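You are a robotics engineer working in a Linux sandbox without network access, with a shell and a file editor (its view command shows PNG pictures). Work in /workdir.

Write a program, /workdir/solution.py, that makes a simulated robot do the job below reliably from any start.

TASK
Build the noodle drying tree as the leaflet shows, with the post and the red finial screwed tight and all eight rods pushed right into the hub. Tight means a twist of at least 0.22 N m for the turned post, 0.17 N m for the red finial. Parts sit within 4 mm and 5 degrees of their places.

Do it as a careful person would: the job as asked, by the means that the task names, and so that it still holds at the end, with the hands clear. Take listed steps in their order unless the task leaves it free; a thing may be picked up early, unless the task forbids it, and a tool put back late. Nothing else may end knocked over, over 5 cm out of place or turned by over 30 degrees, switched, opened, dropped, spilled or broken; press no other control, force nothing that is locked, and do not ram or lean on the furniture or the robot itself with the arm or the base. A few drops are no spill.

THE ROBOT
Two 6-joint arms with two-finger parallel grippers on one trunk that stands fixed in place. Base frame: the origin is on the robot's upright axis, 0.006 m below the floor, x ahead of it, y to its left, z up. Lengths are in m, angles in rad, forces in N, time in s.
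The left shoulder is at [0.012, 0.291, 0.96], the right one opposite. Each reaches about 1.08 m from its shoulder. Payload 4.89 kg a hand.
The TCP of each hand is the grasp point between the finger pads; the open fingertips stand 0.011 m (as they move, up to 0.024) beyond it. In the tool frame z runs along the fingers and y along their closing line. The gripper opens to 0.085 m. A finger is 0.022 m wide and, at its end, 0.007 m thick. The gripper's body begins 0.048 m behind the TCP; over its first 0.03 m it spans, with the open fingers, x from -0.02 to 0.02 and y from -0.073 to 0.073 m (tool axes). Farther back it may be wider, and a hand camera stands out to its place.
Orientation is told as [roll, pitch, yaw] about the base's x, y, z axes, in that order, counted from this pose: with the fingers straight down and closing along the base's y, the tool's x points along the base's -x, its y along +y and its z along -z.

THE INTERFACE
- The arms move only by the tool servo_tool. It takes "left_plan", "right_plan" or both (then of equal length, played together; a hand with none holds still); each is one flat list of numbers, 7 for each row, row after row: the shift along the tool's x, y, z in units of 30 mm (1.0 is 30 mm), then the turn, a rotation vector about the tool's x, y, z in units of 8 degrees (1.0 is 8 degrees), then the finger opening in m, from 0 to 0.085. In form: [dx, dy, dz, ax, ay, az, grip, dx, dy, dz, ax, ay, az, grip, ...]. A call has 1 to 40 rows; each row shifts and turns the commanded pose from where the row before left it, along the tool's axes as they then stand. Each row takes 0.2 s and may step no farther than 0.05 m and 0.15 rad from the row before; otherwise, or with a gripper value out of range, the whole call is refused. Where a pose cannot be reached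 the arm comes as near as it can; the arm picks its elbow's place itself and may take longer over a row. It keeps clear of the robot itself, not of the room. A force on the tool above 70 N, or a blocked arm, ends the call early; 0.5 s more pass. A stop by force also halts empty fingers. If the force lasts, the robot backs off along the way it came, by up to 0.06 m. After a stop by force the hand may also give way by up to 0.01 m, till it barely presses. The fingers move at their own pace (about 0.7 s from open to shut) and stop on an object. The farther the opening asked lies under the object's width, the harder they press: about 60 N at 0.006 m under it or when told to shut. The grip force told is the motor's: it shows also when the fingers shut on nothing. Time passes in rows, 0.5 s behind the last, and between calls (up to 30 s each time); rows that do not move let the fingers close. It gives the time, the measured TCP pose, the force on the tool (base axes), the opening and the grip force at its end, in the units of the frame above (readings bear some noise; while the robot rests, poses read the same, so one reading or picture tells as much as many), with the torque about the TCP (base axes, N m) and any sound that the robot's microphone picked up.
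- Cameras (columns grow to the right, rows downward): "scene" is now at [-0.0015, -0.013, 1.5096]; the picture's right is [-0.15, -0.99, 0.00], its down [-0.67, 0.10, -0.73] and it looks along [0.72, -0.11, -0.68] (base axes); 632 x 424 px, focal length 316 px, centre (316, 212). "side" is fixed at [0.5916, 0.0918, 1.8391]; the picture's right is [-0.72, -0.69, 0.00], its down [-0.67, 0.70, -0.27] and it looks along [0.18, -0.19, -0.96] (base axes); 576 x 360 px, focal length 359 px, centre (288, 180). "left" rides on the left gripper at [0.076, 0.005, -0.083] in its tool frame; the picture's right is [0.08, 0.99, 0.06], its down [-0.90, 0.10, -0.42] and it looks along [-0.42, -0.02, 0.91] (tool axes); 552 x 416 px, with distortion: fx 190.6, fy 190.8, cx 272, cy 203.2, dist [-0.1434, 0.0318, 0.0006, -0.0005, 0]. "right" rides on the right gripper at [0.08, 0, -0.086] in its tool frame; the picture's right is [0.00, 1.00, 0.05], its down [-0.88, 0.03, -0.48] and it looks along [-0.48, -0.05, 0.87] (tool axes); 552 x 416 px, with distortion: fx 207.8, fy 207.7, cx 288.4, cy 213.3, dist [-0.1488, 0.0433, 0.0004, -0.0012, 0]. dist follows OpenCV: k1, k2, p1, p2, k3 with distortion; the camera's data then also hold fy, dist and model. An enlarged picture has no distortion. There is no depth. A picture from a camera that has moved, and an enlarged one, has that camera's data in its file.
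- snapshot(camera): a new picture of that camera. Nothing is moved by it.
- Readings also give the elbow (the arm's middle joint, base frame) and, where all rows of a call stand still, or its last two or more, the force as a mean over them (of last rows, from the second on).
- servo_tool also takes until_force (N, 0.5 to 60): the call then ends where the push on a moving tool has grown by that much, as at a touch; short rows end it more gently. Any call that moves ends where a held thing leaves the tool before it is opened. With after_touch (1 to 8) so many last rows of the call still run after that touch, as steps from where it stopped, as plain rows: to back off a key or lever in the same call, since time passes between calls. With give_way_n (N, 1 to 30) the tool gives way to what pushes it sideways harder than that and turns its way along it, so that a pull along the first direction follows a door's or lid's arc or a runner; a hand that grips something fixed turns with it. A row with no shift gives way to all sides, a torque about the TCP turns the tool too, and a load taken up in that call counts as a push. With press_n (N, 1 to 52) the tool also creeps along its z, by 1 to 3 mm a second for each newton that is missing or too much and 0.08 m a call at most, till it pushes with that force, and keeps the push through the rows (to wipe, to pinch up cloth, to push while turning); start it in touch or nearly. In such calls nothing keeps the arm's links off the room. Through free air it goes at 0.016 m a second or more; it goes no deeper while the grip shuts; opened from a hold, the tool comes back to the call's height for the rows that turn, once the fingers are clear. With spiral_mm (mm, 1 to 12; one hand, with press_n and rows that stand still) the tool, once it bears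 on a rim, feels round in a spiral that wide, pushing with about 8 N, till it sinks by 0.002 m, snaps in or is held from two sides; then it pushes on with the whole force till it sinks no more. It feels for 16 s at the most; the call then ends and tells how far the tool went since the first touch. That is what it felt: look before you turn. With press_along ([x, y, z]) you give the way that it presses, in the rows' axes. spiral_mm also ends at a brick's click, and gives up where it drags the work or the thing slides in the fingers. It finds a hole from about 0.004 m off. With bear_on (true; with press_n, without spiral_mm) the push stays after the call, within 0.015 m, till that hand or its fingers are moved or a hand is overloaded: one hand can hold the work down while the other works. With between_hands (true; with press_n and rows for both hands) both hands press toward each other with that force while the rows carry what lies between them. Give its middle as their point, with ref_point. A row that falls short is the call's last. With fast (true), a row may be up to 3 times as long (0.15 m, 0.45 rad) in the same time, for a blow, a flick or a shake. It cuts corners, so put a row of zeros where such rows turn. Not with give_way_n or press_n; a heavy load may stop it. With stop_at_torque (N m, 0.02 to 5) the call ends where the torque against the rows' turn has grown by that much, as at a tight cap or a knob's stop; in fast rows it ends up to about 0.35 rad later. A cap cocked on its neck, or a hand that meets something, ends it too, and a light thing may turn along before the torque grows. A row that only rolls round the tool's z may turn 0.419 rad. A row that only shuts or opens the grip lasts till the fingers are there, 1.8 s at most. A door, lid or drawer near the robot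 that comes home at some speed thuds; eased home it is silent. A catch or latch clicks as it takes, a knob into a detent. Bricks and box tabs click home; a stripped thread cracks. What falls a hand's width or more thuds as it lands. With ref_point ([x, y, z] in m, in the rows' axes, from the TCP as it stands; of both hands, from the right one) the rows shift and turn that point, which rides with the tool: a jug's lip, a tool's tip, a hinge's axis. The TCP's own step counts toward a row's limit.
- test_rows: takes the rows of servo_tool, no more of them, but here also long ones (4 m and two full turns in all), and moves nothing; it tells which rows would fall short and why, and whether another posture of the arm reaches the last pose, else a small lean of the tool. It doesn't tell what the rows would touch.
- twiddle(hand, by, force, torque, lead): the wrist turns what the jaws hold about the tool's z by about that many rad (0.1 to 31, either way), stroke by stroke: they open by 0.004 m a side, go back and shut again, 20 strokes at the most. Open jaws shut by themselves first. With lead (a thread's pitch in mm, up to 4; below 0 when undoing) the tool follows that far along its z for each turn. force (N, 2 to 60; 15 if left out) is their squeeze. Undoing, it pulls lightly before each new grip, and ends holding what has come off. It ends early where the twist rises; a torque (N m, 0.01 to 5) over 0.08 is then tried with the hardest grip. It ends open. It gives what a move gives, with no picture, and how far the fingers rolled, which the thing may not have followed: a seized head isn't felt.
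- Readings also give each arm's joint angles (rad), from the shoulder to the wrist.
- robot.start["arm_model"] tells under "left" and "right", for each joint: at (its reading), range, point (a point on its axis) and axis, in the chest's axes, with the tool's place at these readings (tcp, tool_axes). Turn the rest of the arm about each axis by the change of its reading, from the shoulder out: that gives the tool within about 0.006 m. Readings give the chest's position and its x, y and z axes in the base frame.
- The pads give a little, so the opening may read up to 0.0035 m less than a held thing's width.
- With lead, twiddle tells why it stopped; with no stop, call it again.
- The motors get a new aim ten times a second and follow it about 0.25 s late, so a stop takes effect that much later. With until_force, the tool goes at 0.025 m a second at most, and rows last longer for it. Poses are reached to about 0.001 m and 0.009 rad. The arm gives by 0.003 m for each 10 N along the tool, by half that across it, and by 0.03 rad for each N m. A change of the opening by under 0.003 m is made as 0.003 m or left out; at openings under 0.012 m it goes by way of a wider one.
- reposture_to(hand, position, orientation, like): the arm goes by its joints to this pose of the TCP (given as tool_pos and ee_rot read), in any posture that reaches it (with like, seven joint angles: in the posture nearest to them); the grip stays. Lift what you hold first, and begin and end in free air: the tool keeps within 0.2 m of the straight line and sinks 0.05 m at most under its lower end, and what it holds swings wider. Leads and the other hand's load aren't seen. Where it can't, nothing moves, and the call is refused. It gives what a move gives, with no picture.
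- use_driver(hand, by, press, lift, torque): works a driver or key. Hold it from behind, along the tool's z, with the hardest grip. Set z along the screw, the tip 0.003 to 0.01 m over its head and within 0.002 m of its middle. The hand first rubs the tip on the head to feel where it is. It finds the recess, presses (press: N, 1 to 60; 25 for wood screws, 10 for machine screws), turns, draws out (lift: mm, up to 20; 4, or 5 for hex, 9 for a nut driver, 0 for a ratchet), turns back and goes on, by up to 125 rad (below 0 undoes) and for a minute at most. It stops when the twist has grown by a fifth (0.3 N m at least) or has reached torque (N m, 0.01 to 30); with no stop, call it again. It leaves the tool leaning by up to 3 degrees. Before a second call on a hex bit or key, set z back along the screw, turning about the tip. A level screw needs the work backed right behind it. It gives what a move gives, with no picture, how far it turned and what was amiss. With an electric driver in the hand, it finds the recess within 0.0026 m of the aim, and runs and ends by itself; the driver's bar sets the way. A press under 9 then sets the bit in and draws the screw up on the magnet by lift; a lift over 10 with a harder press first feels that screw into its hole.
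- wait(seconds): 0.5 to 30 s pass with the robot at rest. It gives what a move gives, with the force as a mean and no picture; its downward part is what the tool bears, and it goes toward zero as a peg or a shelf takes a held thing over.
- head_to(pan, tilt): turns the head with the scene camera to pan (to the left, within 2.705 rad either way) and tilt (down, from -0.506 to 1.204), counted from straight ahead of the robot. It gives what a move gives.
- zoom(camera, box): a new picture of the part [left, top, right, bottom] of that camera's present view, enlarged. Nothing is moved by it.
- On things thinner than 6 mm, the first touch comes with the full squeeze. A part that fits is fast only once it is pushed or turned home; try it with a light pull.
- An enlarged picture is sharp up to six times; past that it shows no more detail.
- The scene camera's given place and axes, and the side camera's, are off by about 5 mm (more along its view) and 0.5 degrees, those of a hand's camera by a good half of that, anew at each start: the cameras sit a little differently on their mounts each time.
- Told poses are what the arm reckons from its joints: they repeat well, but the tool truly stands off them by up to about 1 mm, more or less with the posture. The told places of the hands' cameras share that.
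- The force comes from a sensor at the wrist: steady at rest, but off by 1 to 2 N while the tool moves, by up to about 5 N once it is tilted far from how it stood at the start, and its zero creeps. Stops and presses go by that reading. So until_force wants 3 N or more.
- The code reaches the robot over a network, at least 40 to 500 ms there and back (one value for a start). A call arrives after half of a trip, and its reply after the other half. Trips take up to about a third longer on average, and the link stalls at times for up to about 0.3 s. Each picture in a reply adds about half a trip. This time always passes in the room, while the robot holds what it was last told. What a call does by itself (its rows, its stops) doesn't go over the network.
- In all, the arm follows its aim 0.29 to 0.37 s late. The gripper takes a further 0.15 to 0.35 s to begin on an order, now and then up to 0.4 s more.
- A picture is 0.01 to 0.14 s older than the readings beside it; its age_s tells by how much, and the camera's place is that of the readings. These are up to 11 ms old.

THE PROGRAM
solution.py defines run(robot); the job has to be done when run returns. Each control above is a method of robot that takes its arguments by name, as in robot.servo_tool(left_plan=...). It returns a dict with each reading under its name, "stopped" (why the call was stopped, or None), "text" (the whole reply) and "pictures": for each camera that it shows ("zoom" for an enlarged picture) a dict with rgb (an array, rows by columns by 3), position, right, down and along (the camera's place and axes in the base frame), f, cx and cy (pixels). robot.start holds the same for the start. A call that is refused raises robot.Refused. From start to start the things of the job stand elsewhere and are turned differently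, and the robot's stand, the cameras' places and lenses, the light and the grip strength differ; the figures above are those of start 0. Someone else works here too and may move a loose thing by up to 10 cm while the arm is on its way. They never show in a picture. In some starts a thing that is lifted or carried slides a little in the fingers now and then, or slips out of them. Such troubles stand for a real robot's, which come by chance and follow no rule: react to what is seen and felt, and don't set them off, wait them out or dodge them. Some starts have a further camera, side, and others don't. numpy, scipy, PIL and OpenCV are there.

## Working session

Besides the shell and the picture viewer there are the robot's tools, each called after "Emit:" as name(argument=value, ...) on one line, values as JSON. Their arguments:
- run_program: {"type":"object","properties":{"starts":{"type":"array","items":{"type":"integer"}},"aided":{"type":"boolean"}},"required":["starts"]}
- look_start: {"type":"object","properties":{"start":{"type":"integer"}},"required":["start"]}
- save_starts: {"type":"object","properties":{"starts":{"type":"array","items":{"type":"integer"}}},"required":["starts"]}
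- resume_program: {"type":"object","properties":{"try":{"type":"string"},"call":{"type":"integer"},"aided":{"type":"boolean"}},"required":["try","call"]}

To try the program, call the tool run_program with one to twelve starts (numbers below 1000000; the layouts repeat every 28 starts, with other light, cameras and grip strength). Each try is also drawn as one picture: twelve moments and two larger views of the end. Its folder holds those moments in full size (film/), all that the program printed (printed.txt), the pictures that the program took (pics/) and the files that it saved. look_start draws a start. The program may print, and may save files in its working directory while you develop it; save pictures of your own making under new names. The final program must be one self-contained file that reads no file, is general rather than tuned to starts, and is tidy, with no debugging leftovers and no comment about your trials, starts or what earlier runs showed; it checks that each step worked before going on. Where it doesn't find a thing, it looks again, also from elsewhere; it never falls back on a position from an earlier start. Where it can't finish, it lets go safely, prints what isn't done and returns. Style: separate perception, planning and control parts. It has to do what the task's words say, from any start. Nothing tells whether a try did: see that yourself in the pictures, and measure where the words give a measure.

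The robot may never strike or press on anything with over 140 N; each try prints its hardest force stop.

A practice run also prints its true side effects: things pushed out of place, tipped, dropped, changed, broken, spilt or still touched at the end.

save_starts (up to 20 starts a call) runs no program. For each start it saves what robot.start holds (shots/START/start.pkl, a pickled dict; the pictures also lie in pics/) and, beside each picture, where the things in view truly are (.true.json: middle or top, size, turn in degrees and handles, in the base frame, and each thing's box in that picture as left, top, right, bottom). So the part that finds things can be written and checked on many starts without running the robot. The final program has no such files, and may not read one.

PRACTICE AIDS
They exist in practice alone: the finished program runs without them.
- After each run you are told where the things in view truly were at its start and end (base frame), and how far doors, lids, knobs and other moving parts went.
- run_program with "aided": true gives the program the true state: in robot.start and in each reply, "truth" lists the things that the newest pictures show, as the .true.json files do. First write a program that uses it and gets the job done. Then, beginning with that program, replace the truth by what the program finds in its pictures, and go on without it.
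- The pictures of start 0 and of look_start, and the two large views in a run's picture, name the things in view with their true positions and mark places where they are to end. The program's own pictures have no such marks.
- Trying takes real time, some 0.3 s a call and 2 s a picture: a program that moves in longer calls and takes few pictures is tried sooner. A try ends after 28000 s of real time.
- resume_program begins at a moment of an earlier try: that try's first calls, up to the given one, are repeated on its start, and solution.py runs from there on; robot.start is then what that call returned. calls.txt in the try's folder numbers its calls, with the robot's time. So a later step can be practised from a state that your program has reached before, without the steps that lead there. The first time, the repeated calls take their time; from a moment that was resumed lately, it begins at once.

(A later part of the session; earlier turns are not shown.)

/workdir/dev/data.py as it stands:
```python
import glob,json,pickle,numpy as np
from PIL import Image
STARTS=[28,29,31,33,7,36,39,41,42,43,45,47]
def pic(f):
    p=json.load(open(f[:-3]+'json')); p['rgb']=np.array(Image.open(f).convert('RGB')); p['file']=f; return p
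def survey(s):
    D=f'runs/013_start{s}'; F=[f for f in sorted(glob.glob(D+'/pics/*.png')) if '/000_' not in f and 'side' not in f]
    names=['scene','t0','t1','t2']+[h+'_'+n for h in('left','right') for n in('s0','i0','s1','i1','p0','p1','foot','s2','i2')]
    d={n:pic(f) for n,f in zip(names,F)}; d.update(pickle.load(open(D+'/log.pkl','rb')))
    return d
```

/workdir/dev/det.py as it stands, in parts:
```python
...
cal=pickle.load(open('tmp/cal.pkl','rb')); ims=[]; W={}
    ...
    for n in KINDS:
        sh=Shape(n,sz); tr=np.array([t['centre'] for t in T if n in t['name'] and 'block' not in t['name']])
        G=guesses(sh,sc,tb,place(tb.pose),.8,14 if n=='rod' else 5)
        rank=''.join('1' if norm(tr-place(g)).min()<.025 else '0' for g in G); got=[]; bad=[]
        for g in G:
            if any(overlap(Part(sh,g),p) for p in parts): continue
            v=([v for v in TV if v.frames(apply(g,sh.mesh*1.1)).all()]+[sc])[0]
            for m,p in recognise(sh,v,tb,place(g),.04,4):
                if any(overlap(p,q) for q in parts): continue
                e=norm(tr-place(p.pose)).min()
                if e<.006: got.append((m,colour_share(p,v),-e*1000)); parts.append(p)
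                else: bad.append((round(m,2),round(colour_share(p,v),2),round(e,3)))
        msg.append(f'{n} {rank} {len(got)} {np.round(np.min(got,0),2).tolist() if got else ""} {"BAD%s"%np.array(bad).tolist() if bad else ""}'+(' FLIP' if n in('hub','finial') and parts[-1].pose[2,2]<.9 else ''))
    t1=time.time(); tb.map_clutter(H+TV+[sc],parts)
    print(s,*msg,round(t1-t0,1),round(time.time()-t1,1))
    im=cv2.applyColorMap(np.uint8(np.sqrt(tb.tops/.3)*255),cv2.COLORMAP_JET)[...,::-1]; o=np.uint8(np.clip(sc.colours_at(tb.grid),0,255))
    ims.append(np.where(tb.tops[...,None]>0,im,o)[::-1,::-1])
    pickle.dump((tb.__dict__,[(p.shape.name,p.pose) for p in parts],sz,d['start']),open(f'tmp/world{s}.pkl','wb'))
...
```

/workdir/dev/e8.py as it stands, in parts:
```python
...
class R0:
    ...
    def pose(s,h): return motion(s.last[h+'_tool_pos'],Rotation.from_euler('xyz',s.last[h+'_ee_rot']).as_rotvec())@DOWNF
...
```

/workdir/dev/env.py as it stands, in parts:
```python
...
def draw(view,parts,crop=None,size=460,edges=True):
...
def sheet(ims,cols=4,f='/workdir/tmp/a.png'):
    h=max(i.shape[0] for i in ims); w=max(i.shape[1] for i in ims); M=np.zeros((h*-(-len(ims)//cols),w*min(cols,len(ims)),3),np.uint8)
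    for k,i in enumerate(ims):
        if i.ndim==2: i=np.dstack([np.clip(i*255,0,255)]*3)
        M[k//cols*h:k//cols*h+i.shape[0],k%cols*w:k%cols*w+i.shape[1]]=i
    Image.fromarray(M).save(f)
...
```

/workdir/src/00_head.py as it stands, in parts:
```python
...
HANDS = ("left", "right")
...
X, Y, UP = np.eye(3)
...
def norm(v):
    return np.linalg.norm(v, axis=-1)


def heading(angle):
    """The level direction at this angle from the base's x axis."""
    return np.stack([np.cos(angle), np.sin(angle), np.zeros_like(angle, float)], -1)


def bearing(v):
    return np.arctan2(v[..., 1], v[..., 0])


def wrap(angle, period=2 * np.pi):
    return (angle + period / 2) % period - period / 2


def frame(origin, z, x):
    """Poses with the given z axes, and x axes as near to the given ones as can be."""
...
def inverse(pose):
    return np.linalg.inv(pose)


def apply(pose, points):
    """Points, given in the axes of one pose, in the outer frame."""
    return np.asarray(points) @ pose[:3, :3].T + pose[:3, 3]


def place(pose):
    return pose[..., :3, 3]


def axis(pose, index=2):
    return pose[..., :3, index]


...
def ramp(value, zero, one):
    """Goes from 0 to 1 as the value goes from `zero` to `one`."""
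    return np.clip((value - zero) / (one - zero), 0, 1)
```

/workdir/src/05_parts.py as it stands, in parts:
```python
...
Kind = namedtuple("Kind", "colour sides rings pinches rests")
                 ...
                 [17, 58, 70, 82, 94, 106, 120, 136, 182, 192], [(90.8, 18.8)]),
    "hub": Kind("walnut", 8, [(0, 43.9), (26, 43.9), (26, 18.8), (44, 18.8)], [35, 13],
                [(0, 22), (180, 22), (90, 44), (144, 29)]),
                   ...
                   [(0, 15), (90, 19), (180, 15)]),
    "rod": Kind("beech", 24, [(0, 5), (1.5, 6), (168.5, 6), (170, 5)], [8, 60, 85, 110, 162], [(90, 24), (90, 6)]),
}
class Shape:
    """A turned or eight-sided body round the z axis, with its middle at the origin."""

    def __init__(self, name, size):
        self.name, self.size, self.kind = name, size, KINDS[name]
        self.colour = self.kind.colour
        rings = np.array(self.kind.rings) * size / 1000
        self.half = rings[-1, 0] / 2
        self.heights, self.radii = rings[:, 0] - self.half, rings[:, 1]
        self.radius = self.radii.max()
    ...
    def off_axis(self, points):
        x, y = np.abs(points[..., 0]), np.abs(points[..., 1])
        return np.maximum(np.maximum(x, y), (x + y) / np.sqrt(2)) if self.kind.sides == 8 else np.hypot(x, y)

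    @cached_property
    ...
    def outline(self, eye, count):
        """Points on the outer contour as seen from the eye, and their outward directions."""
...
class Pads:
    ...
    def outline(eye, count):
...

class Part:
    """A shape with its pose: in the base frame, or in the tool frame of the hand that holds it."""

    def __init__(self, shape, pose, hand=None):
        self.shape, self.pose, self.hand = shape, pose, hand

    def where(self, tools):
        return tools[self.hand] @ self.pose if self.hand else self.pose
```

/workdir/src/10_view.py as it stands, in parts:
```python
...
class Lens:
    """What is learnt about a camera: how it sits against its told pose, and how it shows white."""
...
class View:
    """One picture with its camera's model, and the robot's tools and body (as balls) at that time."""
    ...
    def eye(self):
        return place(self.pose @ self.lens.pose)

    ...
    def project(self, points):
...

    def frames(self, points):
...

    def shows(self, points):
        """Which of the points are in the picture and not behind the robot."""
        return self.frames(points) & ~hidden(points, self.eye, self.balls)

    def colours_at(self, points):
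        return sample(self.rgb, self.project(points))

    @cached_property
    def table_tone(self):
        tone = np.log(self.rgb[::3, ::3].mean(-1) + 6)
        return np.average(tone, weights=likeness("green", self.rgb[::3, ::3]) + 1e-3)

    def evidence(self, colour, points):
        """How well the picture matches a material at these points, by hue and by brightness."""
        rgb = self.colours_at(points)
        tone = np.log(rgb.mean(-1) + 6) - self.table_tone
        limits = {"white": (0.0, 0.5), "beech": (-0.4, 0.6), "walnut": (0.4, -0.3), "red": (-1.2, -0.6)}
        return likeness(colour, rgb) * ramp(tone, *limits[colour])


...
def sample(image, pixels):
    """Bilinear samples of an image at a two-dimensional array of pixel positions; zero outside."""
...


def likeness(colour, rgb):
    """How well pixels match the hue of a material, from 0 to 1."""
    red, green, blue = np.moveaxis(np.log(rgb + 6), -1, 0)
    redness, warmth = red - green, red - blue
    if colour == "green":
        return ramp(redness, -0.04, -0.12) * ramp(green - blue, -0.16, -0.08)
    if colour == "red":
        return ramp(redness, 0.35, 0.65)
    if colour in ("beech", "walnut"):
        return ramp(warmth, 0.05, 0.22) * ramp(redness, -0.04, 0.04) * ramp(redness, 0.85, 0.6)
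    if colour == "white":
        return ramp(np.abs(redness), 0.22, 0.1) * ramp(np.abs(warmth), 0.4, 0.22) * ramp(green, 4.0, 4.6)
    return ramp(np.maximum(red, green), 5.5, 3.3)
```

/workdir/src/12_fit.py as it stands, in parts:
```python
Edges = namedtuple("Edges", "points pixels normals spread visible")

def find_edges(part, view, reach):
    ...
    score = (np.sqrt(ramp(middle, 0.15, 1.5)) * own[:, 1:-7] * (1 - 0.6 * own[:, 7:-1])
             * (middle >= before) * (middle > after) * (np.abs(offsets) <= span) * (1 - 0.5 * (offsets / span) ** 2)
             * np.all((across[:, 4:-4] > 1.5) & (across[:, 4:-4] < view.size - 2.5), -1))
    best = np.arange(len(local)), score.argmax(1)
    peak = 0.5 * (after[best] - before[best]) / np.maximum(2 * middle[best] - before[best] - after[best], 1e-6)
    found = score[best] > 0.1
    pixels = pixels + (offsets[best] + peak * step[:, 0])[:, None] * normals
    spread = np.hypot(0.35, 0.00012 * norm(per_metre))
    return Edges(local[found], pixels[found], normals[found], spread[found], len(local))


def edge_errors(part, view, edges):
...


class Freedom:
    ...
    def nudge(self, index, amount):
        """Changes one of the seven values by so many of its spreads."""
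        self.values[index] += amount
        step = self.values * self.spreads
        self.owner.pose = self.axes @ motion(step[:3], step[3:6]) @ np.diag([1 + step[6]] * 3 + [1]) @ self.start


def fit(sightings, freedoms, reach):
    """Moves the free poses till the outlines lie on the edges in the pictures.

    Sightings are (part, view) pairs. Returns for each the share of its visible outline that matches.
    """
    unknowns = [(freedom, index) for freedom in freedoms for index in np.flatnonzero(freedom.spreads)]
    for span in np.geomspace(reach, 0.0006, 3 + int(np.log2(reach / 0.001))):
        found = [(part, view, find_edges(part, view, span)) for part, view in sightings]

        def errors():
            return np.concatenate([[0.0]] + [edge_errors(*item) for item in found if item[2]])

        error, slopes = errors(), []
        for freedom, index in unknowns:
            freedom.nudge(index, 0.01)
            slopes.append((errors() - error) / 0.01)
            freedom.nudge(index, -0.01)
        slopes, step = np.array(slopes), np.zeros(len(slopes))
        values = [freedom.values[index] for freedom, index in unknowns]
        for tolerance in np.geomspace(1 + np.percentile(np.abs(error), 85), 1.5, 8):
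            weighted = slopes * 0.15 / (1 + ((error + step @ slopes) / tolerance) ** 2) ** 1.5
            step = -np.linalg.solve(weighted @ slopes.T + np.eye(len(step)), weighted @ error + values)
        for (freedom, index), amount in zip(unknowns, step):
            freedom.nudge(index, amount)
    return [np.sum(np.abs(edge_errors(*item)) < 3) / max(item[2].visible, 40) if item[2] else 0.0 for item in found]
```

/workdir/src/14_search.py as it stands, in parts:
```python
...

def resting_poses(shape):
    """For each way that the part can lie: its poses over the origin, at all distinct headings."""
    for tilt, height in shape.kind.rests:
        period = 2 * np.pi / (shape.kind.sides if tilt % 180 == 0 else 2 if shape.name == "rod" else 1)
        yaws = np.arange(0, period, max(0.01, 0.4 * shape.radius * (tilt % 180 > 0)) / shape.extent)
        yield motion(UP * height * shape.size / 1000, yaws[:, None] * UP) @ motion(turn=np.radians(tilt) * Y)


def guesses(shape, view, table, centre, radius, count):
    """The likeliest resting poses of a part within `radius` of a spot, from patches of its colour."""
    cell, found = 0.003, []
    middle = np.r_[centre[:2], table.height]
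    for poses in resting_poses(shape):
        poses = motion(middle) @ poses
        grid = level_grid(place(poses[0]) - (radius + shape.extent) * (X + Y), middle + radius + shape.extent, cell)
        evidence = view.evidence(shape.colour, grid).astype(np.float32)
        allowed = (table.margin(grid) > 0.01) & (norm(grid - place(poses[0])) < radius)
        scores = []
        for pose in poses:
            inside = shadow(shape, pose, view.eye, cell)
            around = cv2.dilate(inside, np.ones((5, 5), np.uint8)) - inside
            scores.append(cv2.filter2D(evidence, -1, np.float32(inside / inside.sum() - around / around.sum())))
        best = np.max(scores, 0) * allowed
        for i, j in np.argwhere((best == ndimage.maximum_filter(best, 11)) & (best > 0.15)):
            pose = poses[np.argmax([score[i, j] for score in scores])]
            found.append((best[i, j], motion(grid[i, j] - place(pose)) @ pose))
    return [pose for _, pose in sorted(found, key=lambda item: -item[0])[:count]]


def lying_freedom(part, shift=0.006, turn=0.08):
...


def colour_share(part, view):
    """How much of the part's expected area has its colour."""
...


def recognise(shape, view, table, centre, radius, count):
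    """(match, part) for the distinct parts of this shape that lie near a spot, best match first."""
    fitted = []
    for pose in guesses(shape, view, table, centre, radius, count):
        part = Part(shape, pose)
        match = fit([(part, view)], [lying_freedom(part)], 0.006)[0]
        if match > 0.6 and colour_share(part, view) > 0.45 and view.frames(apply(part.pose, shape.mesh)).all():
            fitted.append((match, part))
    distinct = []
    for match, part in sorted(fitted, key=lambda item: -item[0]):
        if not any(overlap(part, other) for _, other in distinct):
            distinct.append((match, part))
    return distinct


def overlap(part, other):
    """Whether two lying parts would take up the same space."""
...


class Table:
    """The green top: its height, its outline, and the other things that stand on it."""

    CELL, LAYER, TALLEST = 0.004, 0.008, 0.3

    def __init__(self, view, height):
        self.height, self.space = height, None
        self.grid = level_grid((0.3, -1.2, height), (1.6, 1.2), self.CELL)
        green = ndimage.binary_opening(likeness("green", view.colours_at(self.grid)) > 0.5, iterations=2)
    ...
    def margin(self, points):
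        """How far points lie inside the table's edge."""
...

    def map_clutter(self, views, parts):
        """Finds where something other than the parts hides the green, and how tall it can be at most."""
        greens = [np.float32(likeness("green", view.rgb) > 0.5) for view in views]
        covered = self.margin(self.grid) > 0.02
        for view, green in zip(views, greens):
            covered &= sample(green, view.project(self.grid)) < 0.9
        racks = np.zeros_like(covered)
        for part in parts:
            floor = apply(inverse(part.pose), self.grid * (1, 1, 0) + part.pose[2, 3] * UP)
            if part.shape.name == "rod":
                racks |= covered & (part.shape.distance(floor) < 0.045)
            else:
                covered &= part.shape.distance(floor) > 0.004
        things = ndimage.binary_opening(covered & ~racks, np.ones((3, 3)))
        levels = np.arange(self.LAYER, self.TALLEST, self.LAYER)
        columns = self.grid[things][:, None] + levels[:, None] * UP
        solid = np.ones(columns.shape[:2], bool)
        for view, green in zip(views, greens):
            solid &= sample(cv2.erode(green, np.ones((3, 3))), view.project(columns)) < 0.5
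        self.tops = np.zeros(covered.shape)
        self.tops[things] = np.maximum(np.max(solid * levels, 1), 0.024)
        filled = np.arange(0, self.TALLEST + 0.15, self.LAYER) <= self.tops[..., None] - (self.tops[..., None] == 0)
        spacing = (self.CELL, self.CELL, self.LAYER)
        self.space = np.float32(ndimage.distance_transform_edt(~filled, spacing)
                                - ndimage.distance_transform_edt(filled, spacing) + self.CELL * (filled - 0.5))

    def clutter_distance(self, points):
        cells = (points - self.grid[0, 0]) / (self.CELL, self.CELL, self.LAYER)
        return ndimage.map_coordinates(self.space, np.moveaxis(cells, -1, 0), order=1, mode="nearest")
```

```bash
cd /workdir
python3 - <<'E'
s=open('src/00_head.py').read()
s+='''def moved(poses, balls):
    """Balls (x, y, z, radius), given in the axes of the poses, in the outer frame."""
    centres = balls[..., :3] @ np.swapaxes(poses[..., :3, :3], -1, -2) + place(poses)[..., None, :]
    return np.concatenate([centres, np.broadcast_to(balls[..., 3:], centres.shape[:-1] + (1,))], -1)


'''
open('src/00_head.py','w').write(s)

s=open('src/05_parts.py').read()
s=s.replace("[35, 13],","[35],").replace("[8, 60, 85, 110, 162], [(90, 24), (90, 6)]),","""[85, 100, 125, 160], [(90, 24), (90, 6)]),
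    "block": Kind("oak", 4, [(0, 40), (24, 40)], [], [(0, 12), (90, 40)]),""")
s=s.replace('''        return np.maximum(np.maximum(x, y), (x + y) / np.sqrt(2)) if self.kind.sides == 8 else np.hypot(x, y)
''','''        if self.kind.sides > 8:
            return np.hypot(x, y)
        return np.maximum(np.maximum(x, y), (x + y) / np.sqrt(2) * (self.kind.sides == 8))
''').replace("A turned or eight-sided body","A turned, square or eight-sided body")
s=s.replace('''    @cached_property
    def distances''','''    @cached_property
    def balls(self):
        """A chain of balls that stands in for the body."""
        z = np.linspace(-1, 1, int(self.half / self.radius) + 1) * max(self.half - self.radius, 0)
        return np.c_[z[:, None] * UP, np.full_like(z, self.radius)]

    @cached_property
    def distances''')
a=s.index('class Part')
s=s[:a]+'''class Part:
    """A shape with its pose in the frame of what carries it: a hand (by name), another part, or the base."""

    def __init__(self, shape, pose, carrier=None):
        self.shape, self.pose, self.carrier = shape, pose, carrier
        self.lost = False

    def where(self, tools):
        if self.carrier is None:
            return self.pose
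        return (tools[self.carrier] if self.carrier in HANDS else self.carrier.where(tools)) @ self.pose


'''
open('src/05_parts.py','w').write(s)

s=open('src/10_view.py').read().replace('("beech", "walnut")','("beech", "oak", "walnut")')
s=s.replace('''        limits = {"white": (0.0, 0.5), "beech": (-0.4, 0.6), "walnut": (0.4, -0.3), "red": (-1.2, -0.6)}
        return likeness(colour, rgb) * ramp(tone, *limits[colour])
''','''        limits = {"white": (0.0, 0.5), "beech": (-0.4, 0.6), "walnut": (0.4, -0.3)}.get(colour, (-1.0, -0.4))
        return likeness(colour, rgb) * ramp(tone, *limits)

    def bare_table(self):
        """A mask of the pixels that show the table's even green."""
        logs = np.log(cv2.GaussianBlur(self.rgb, (0, 0), 0.7) + 6)
        hue = logs[..., :2] - logs[..., 1:]
        green = likeness("green", self.rgb) > 0.9
        usual = np.median(hue[green], 0) if green.any() else np.ones(2)
        tone = logs.mean(-1)
        even = np.abs(tone - cv2.medianBlur(np.uint8(45 * tone), 9) / 45) < 0.09
        return np.float32(even & (norm(hue - usual) < 0.55 * norm(usual)) & (np.abs(tone - self.table_tone) < 0.7))
''')
open('src/10_view.py','w').write(s)

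s=open('src/12_fit.py').read()
s=s.replace('"points pixels normals spread visible"','"points pixels normals spread share"')
s=s.replace('''    return Edges(local[found], pixels[found], normals[found], spread[found], len(local))''','''    ends = np.abs(outward[:, 2]) > 0.4
    weight = np.where(ends, np.clip(0.5 * np.sum(~ends) / max(ends.sum(), 4), 1, None), 1)
    return Edges(local[found], pixels[found], normals[found], spread[found], weight[found] / max(weight.sum(), 30))''')
s=s.replace("return [np.sum(np.abs(edge_errors(*item)) < 3) / max(item[2].visible, 40) if item[2] else 0.0 for item in found]","return [item[2].share @ (np.abs(edge_errors(*item)) < 3) if item[2] else 0.0 for item in found]")
s=s.replace('''Changes one of the seven values by so many of its spreads.''','''Changes some of the seven values by so many of their spreads.''')
s+='''def colour_contrast(part, view, poses):
    """For each pose, how much more the part's colour shows just inside its outline than just outside."""
    rim, outward = part.shape.outline(apply(inverse(part.where(view.tools)), view.eye), 120)
    inside, outside = (np.einsum("nij,kj->nki", poses[:, :3, :3], rim + shift * outward) + place(poses)[:, None]
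                       for shift in (-0.003, 0.003))
    return np.mean(view.evidence(part.shape.colour, inside) - view.evidence(part.shape.colour, outside), 1)


def fit_widely(sightings, freedom):
    """Fits from the present pose and, if that matches badly, from the likeliest others. Returns the match."""
    best = np.mean(fit(sightings, [freedom], 0.006)), freedom.values.copy()
    if best[0] < 0.8:
        trials, poses = np.random.default_rng(0).uniform(-2.5, 2.5, (2500, 7)), []
        for values in trials:
            freedom.nudge(..., values - freedom.values)
            poses.append([part.where(view.tools) for part, view in sightings])
        scores = sum(colour_contrast(*sighting, column) for sighting, column in zip(sightings, np.swapaxes(poses, 0, 1)))
        for values in trials[np.argsort(-scores)[:6]]:
            freedom.nudge(..., values - freedom.values)
            match = np.mean(fit(sightings, [freedom], 0.008))
            if match > best[0] + 0.03:
                best = match, freedom.values.copy()
        freedom.nudge(..., best[1] - freedom.values)
    return best[0]


'''
open('src/12_fit.py','w').write(s)

s=open('src/14_search.py').read()
s=s.replace("def resting_poses(shape):","def resting_poses(shape, rests):").replace("in shape.kind.rests:","in rests:").replace("resting_poses(shape):","resting_poses(shape, rests):")
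s=s.replace("guesses(shape, view,","guesses(shape, rests, view,").replace("recognise(shape, view, table, centre, radius, count)","recognise(shape, rests, view, table, centre, radius)").replace("    for pose in guesses(shape, rests, view, table, centre, radius, count):","    for pose in guesses(shape, rests, view, table, centre, radius, 6):")
a=s.index("        if match > 0.6 and"); b=s.index("class Table")
s=s[:a]+'''        if match > 0.72 and colour_share(part, view) > 0.45 and view.frames(apply(part.pose, shape.mesh)).all():
            fitted.append((match, part))
    return [part for _, part in sorted(fitted, key=lambda item: -item[0])]


def coincide(shape, pose, other, view):
    """Whether a part at this pose would be the same patch of the picture as another, known part."""
    known = other.where(view.tools)
    rays = apply(pose, np.linspace(-0.8, 0.8, 9)[:, None] * shape.half * UP) - view.eye
    spine = view.eye + rays * (known[2, 3] - view.eye[2]) / rays[:, 2:]
    inside = other.shape.distance(apply(inverse(known), spine)) < 0.002
    return inside.mean() > 0.5 and (other.shape.name != "foot" or shape.name == "foot")


'''+s[b:]
s=s.replace('"""(match, part) for the distinct parts of this shape that lie near a spot, best match first."""','"""The parts of this shape that lie near a spot, best match first; one may be there twice."""')
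a=s.index("    def map_clutter")
s=s[:a]+'''    def map_clutter(self, views, parts):
        """Finds where something other than the parts hides the green, and how tall it can be at most."""
        masks = [view.bare_table() for view in views]
        covered = self.margin(self.grid) > 0.025
        for view, mask in zip(views, masks):
            covered &= sample(cv2.morphologyEx(mask, cv2.MORPH_OPEN, np.ones((5, 5))), view.project(self.grid)) < 0.5
        racks = np.zeros_like(covered)
        for part in parts:
            distance = part.shape.distance(apply(inverse(part.pose), self.grid * (1, 1, 0) + part.pose[2, 3] * UP))
            if part.shape.name == "rod":
                racks |= covered & (distance < 0.045)
            else:
                covered &= distance > 0.02
        things = ndimage.binary_opening(covered & ~racks, np.ones((2, 2)))
        columns = self.grid[things][:, None] + np.arange(0.02, self.TALLEST, self.LAYER)[:, None] * UP
        solid = np.ones(columns.shape[:2], bool)
        for view, mask in zip(views, masks):
            solid &= sample(cv2.erode(mask, np.ones((3, 3))), view.project(columns)) < 0.5
        self.tops = racks * self.LAYER
        self.tops[things] = 0.02 + self.LAYER * np.cumprod(solid, 1).sum(1)
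        self.slope_leaflet(things)
        self.tops = np.maximum(self.tops, ndimage.maximum_filter(self.tops * (self.tops > 0.1), 7))
        filled = (np.arange(0, self.TALLEST + 0.15, self.LAYER) <= self.tops[..., None]) & (self.tops[..., None] > 0)
        spacing = (self.CELL, self.CELL, self.LAYER)
        self.space = np.float32(ndimage.distance_transform_edt(~filled, spacing)
                                - ndimage.distance_transform_edt(filled, spacing) + self.CELL * filled)

    def slope_leaflet(self, things):
        """The widest thing is the leaflet, a card that leans back by 30 degrees."""
        labels, _ = ndimage.label(things)
        card = labels == 1 + np.bincount(labels.ravel(), minlength=2)[1:].argmax()
        if card.sum() * self.CELL ** 2 > 0.025:
            depth = self.grid[card] @ heading(wrap(bearing(axis(self.pose, 0)), np.pi / 2))
            self.tops[card] = np.minimum(self.tops[card], 1.8 * (depth - depth.min()))

    def distance(self, points):
        """How far points are from the table and from the clutter on it."""
        distance = np.maximum(points[..., 2] - self.height, -0.03 - self.margin(points))
        if self.space is None:
            return distance - self.TALLEST
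        cells = np.moveaxis((points - self.grid[0, 0]) / (self.CELL, self.CELL, self.LAYER), -1, 0)
        return np.minimum(distance, ndimage.map_coordinates(self.space, cells, order=1, mode="nearest"))


'''
open('src/14_search.py','w').write(s)

s=open('dev/det.py').read()
s=s.replace("if n in t['name'] and 'block' not in t['name']])","if n in t['name'] and (n=='block' or 'block' not in t['name'])]); RS=sh.kind.rests[:2 if n=='block' else 1]").replace("guesses(sh,sc","guesses(sh,RS,sc").replace("recognise(sh,v,tb,place(g),.04,4)","recognise(sh,RS,v,tb,place(g),.04)").replace("for m,p in rec","for p in rec").replace("overlap(Part(sh,g),p)","coincide(sh,g,p,sc)").replace("if any(overlap(p,q) for q in parts): continue","m=fit([(p,v)],[lying_freedom(p)],.002)[0]\n                if any(coincide(sh,p.pose,q,v) for q in parts): continue")
a=s.index("        msg.append"); b=s.index("    t1=time")
s=s[:a]+'''        W.setdefault(n,[]).extend(got)
        if bad or len(got)!=(8 if n=='rod' else 1) or rank[0]=='0': msg.append(f'{n} {rank} {len(got)} {np.array(bad[:2]).tolist()}')
'''+s[b:]+"for n in W: print(n,np.min(W[n],0).round(2),np.median(W[n],0).round(2))\n"
s=s.replace("H+TV+[sc]","H+[sc]")
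open('dev/det.py','w').write(s)
E
python3 dev/det.py
```

```text
Traceback (most recent call last):
  File "/workdir/dev/det.py", line 12, in <module>
    rank=''.join('1' if norm(tr-place(g)).min()<.025 else '0' for g in G); got=[]; bad=[]
  File "/workdir/dev/det.py", line 12, in <genexpr>
    rank=''.join('1' if norm(tr-place(g)).min()<.025 else '0' for g in G); got=[]; bad=[]
                             ~~^~~~~~~~~
ValueError: operands could not be broadcast together with shapes (0,) (3,) 
```

View /workdir/tmp/a.png

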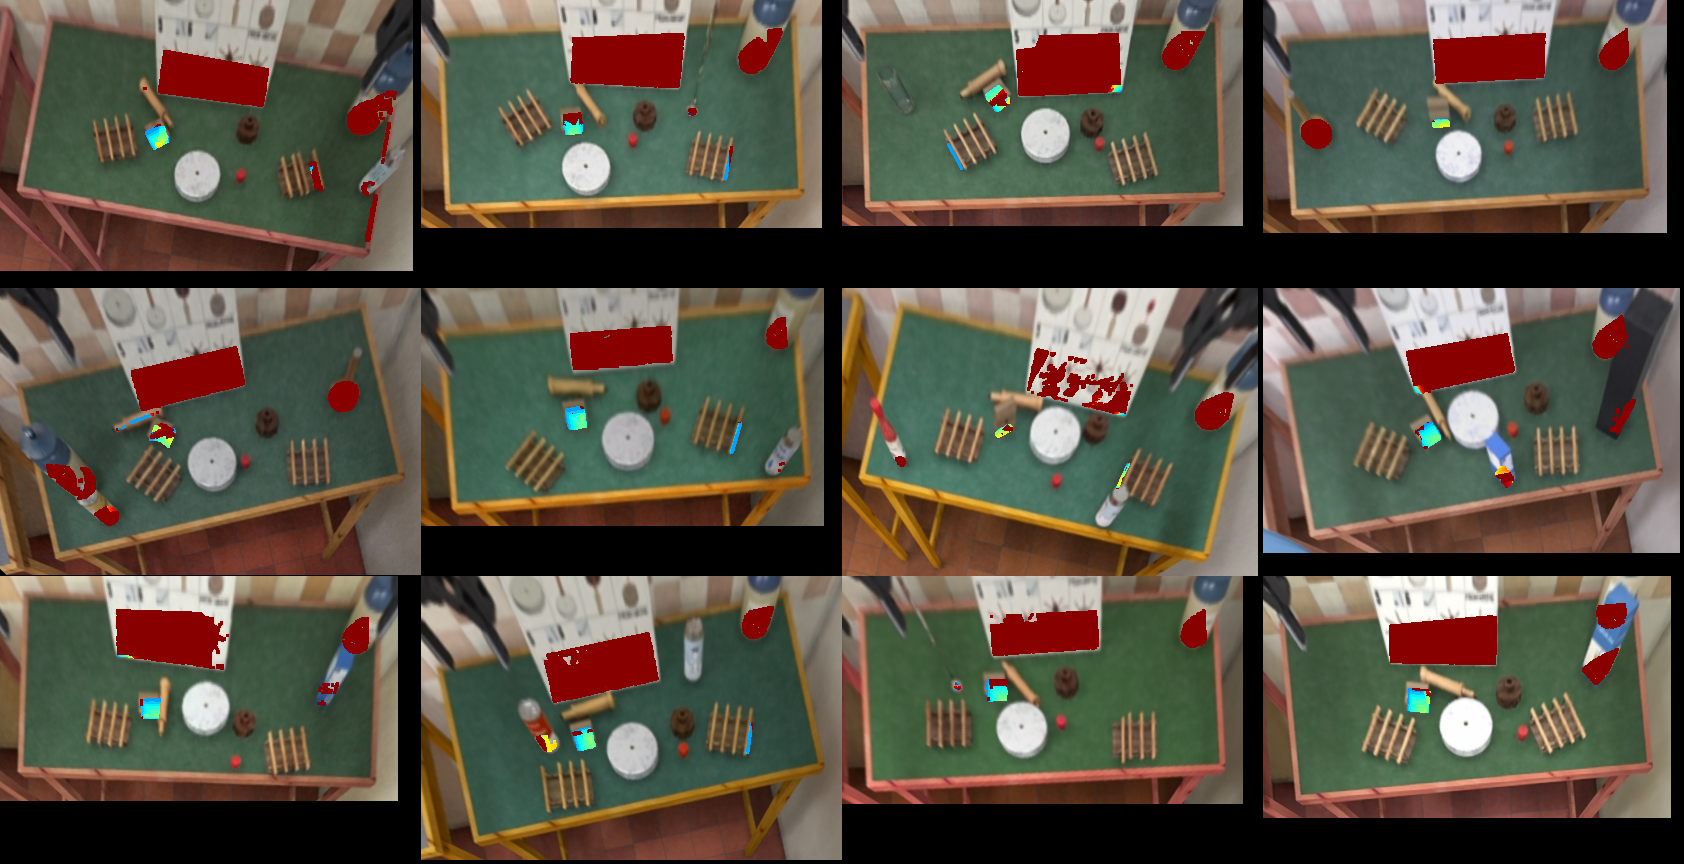

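```bash
cd /workdir && python3 - <<'E'
import sys; sys.path.insert(0,'dev')
from data import *
print({t['name']:t['size'] for s in STARTS for t in pickle.load(open(f'runs/013_start{s}/log.pkl','rb'))['truth']})
E
sed -i "s/if n in t\['name'\] and (n=='block' or 'block' not in t\['name'\])/if n in t['name'] or n=='block' and abs(max(t['size'])-.08)<.008 and min(t['size'])<.03/" dev/det.py; python3 dev/det.py
```

```text
{'marble foot': [0.204, 0.204, 0.032], 'eight-sided hub': [0.094, 0.094, 0.047], 'drying rod': [0.013, 0.013, 0.182], 'turned post': [0.043, 0.043, 0.238], 'red finial': [0.041, 0.041, 0.032], 'tonic water can': [0.066, 0.066, 0.115]}Traceback (most recent call last):
  File "/workdir/dev/det.py", line 12, in <module>
    rank=''.join('1' if norm(tr-place(g)).min()<.025 else '0' for g in G); got=[]; bad=[]
  File "/workdir/dev/det.py", line 12, in <genexpr>
    rank=''.join('1' if norm(tr-place(g)).min()<.025 else '0' for g in G); got=[]; bad=[]
                             ~~^~~~~~~~~
ValueError: operands could not be broadcast together with shapes (0,) (3,) 
```

```bash
cd /workdir && python3 - <<'E'
s=open('dev/det.py').read()
s=s.replace("        rank=","        if n=='block': G=guesses(sh,RS,sc,tb,place(parts[1].pose),.2,4); tr=place(np.array(G[:1]))\n        rank=").replace("if e<.006:","if e<.006 or n=='block' and not got:")
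s=s.replace("    ims.append(np.where","    for p in parts: o[np.abs(p.shape.distance(apply(inverse(p.pose),tb.grid*(1,1,0)+p.pose[2,3]*UP)))<.0022]=(255,0,255)\n    ims.append(np.where")
open('dev/det.py','w').write(s)
E
python3 dev/det.py
```

```text
28 rod 11111111000000 8 [[0.76, 0.98, 0.316], [0.76, 0.98, 0.316]] 5.4 1.9
29 5.3 1.6
31 rod 11111111000000 8 [[0.73, 0.99, 0.37], [0.77, 0.99, 0.362]] 5.3 1.6
33 5.1 1.6
7 5.4 2.0
36 6.0 1.6
39 rod 11111110001000 8 [[0.72, 0.87, 0.023]] 6.8 2.4
41 rod 11111111000000 8 [[0.84, 0.99, 0.345], [0.73, 0.99, 0.276]] 6.4 2.1
42 5.8 1.7
43 6.5 2.1
45 rod 11111111111000 8 [[0.81, 0.97, 0.282]] 6.2 1.7
47 rod 11111111000000 8 [[0.73, 0.87, 0.33], [0.75, 0.84, 0.342]] 7.2 1.9
foot [ 0.87  0.99 -2.39] [ 1.    1.   -1.08]
post [ 0.85  0.58 -2.74] [ 0.94  0.81 -1.41]
hub [ 0.88  0.73 -2.6 ] [ 0.94  0.86 -1.91]
finial [ 0.94  0.96 -2.15] [ 0.99  1.   -1.41]
rod [ 0.73  0.5  -5.19] [ 1.    0.84 -1.91]
block [ 0.83  0.97 -9.41] [ 0.99  1.   -3.33]
```

View /workdir/tmp/a.png

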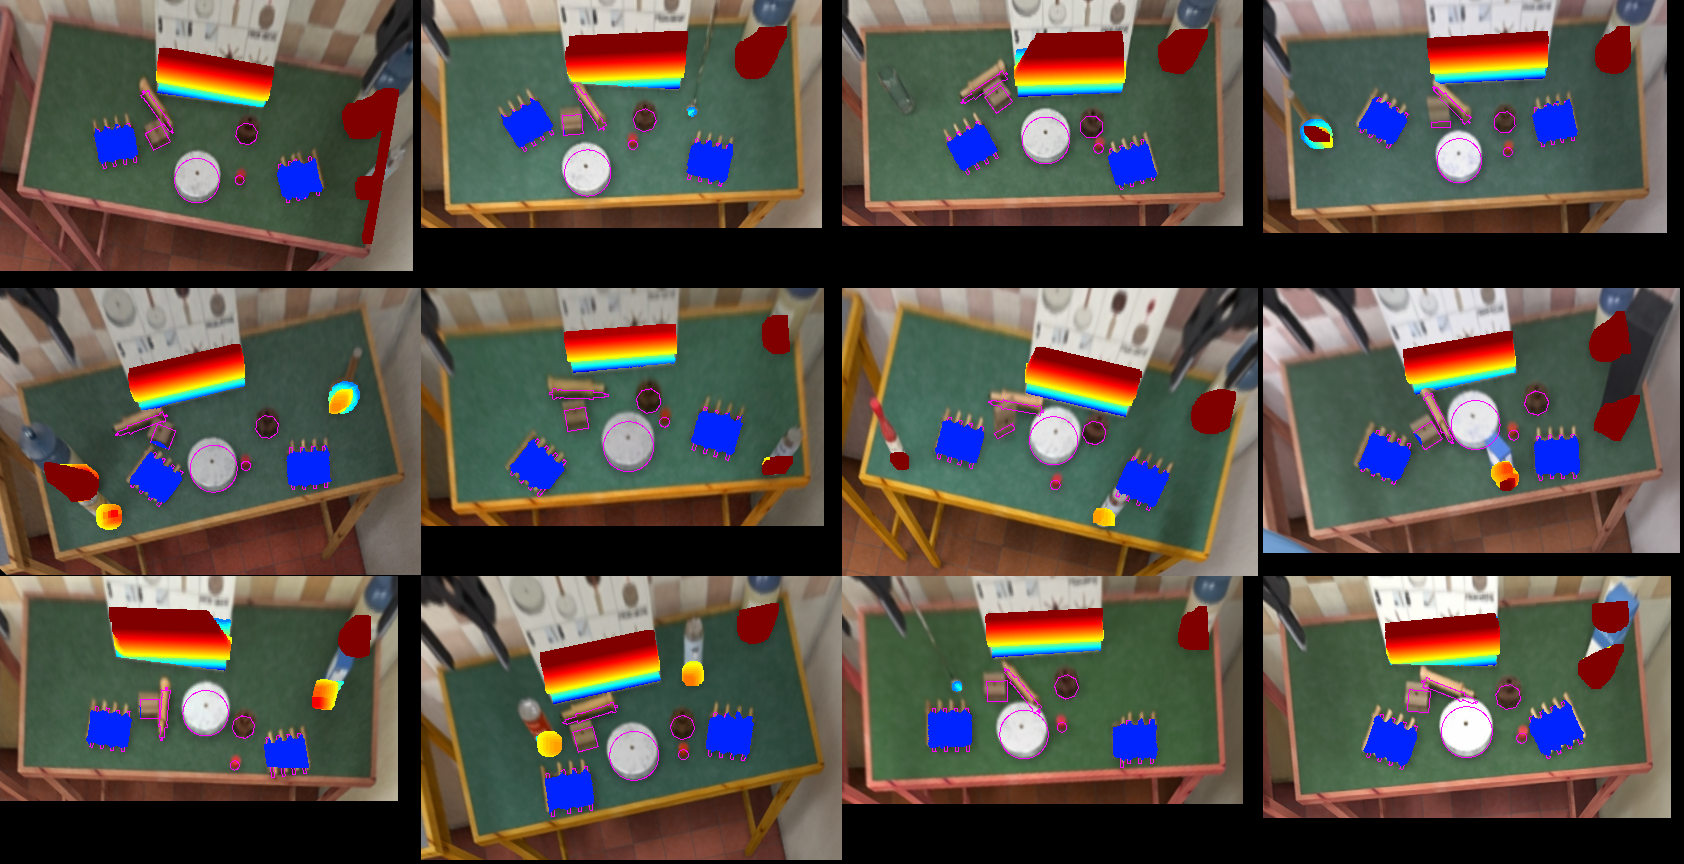

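```bash
cd /workdir && cat > dev/t1.py <<'E'
from env import *
cal=pickle.load(open('tmp/cal.pkl','rb')); ims=[]
for s,(c,r) in((31,(903-842,108)),(45,(957-842,686-576))):
    d=survey(s); L={}
    for k in cal[s][0]: L[k]=Lens(); L[k].pose,L[k].white=cal[s][0][k]
    P=pickle.load(open(f'tmp/world{s}.pkl','rb'))[0]['grid'][::-1,::-1][r,c]+.1*UP; a=[];b=[]
    for v in [View(d['scene'],L['scene'])]+[View(d[f'{h}_s{k}'],L[h]) for h in HANDS for k in range(3)]:
        g=v.project(P)+np.moveaxis(np.mgrid[-50:50:.5,-50:50:.5][::-1],0,-1)
        a.append(np.uint8(np.clip(sample(v.rgb,g),0,255))); b.append(sample(v.bare_table(),g))
    ims+=a+b
sheet(ims,7)
E
python3 dev/t1.py
```

```text
(no output)
```

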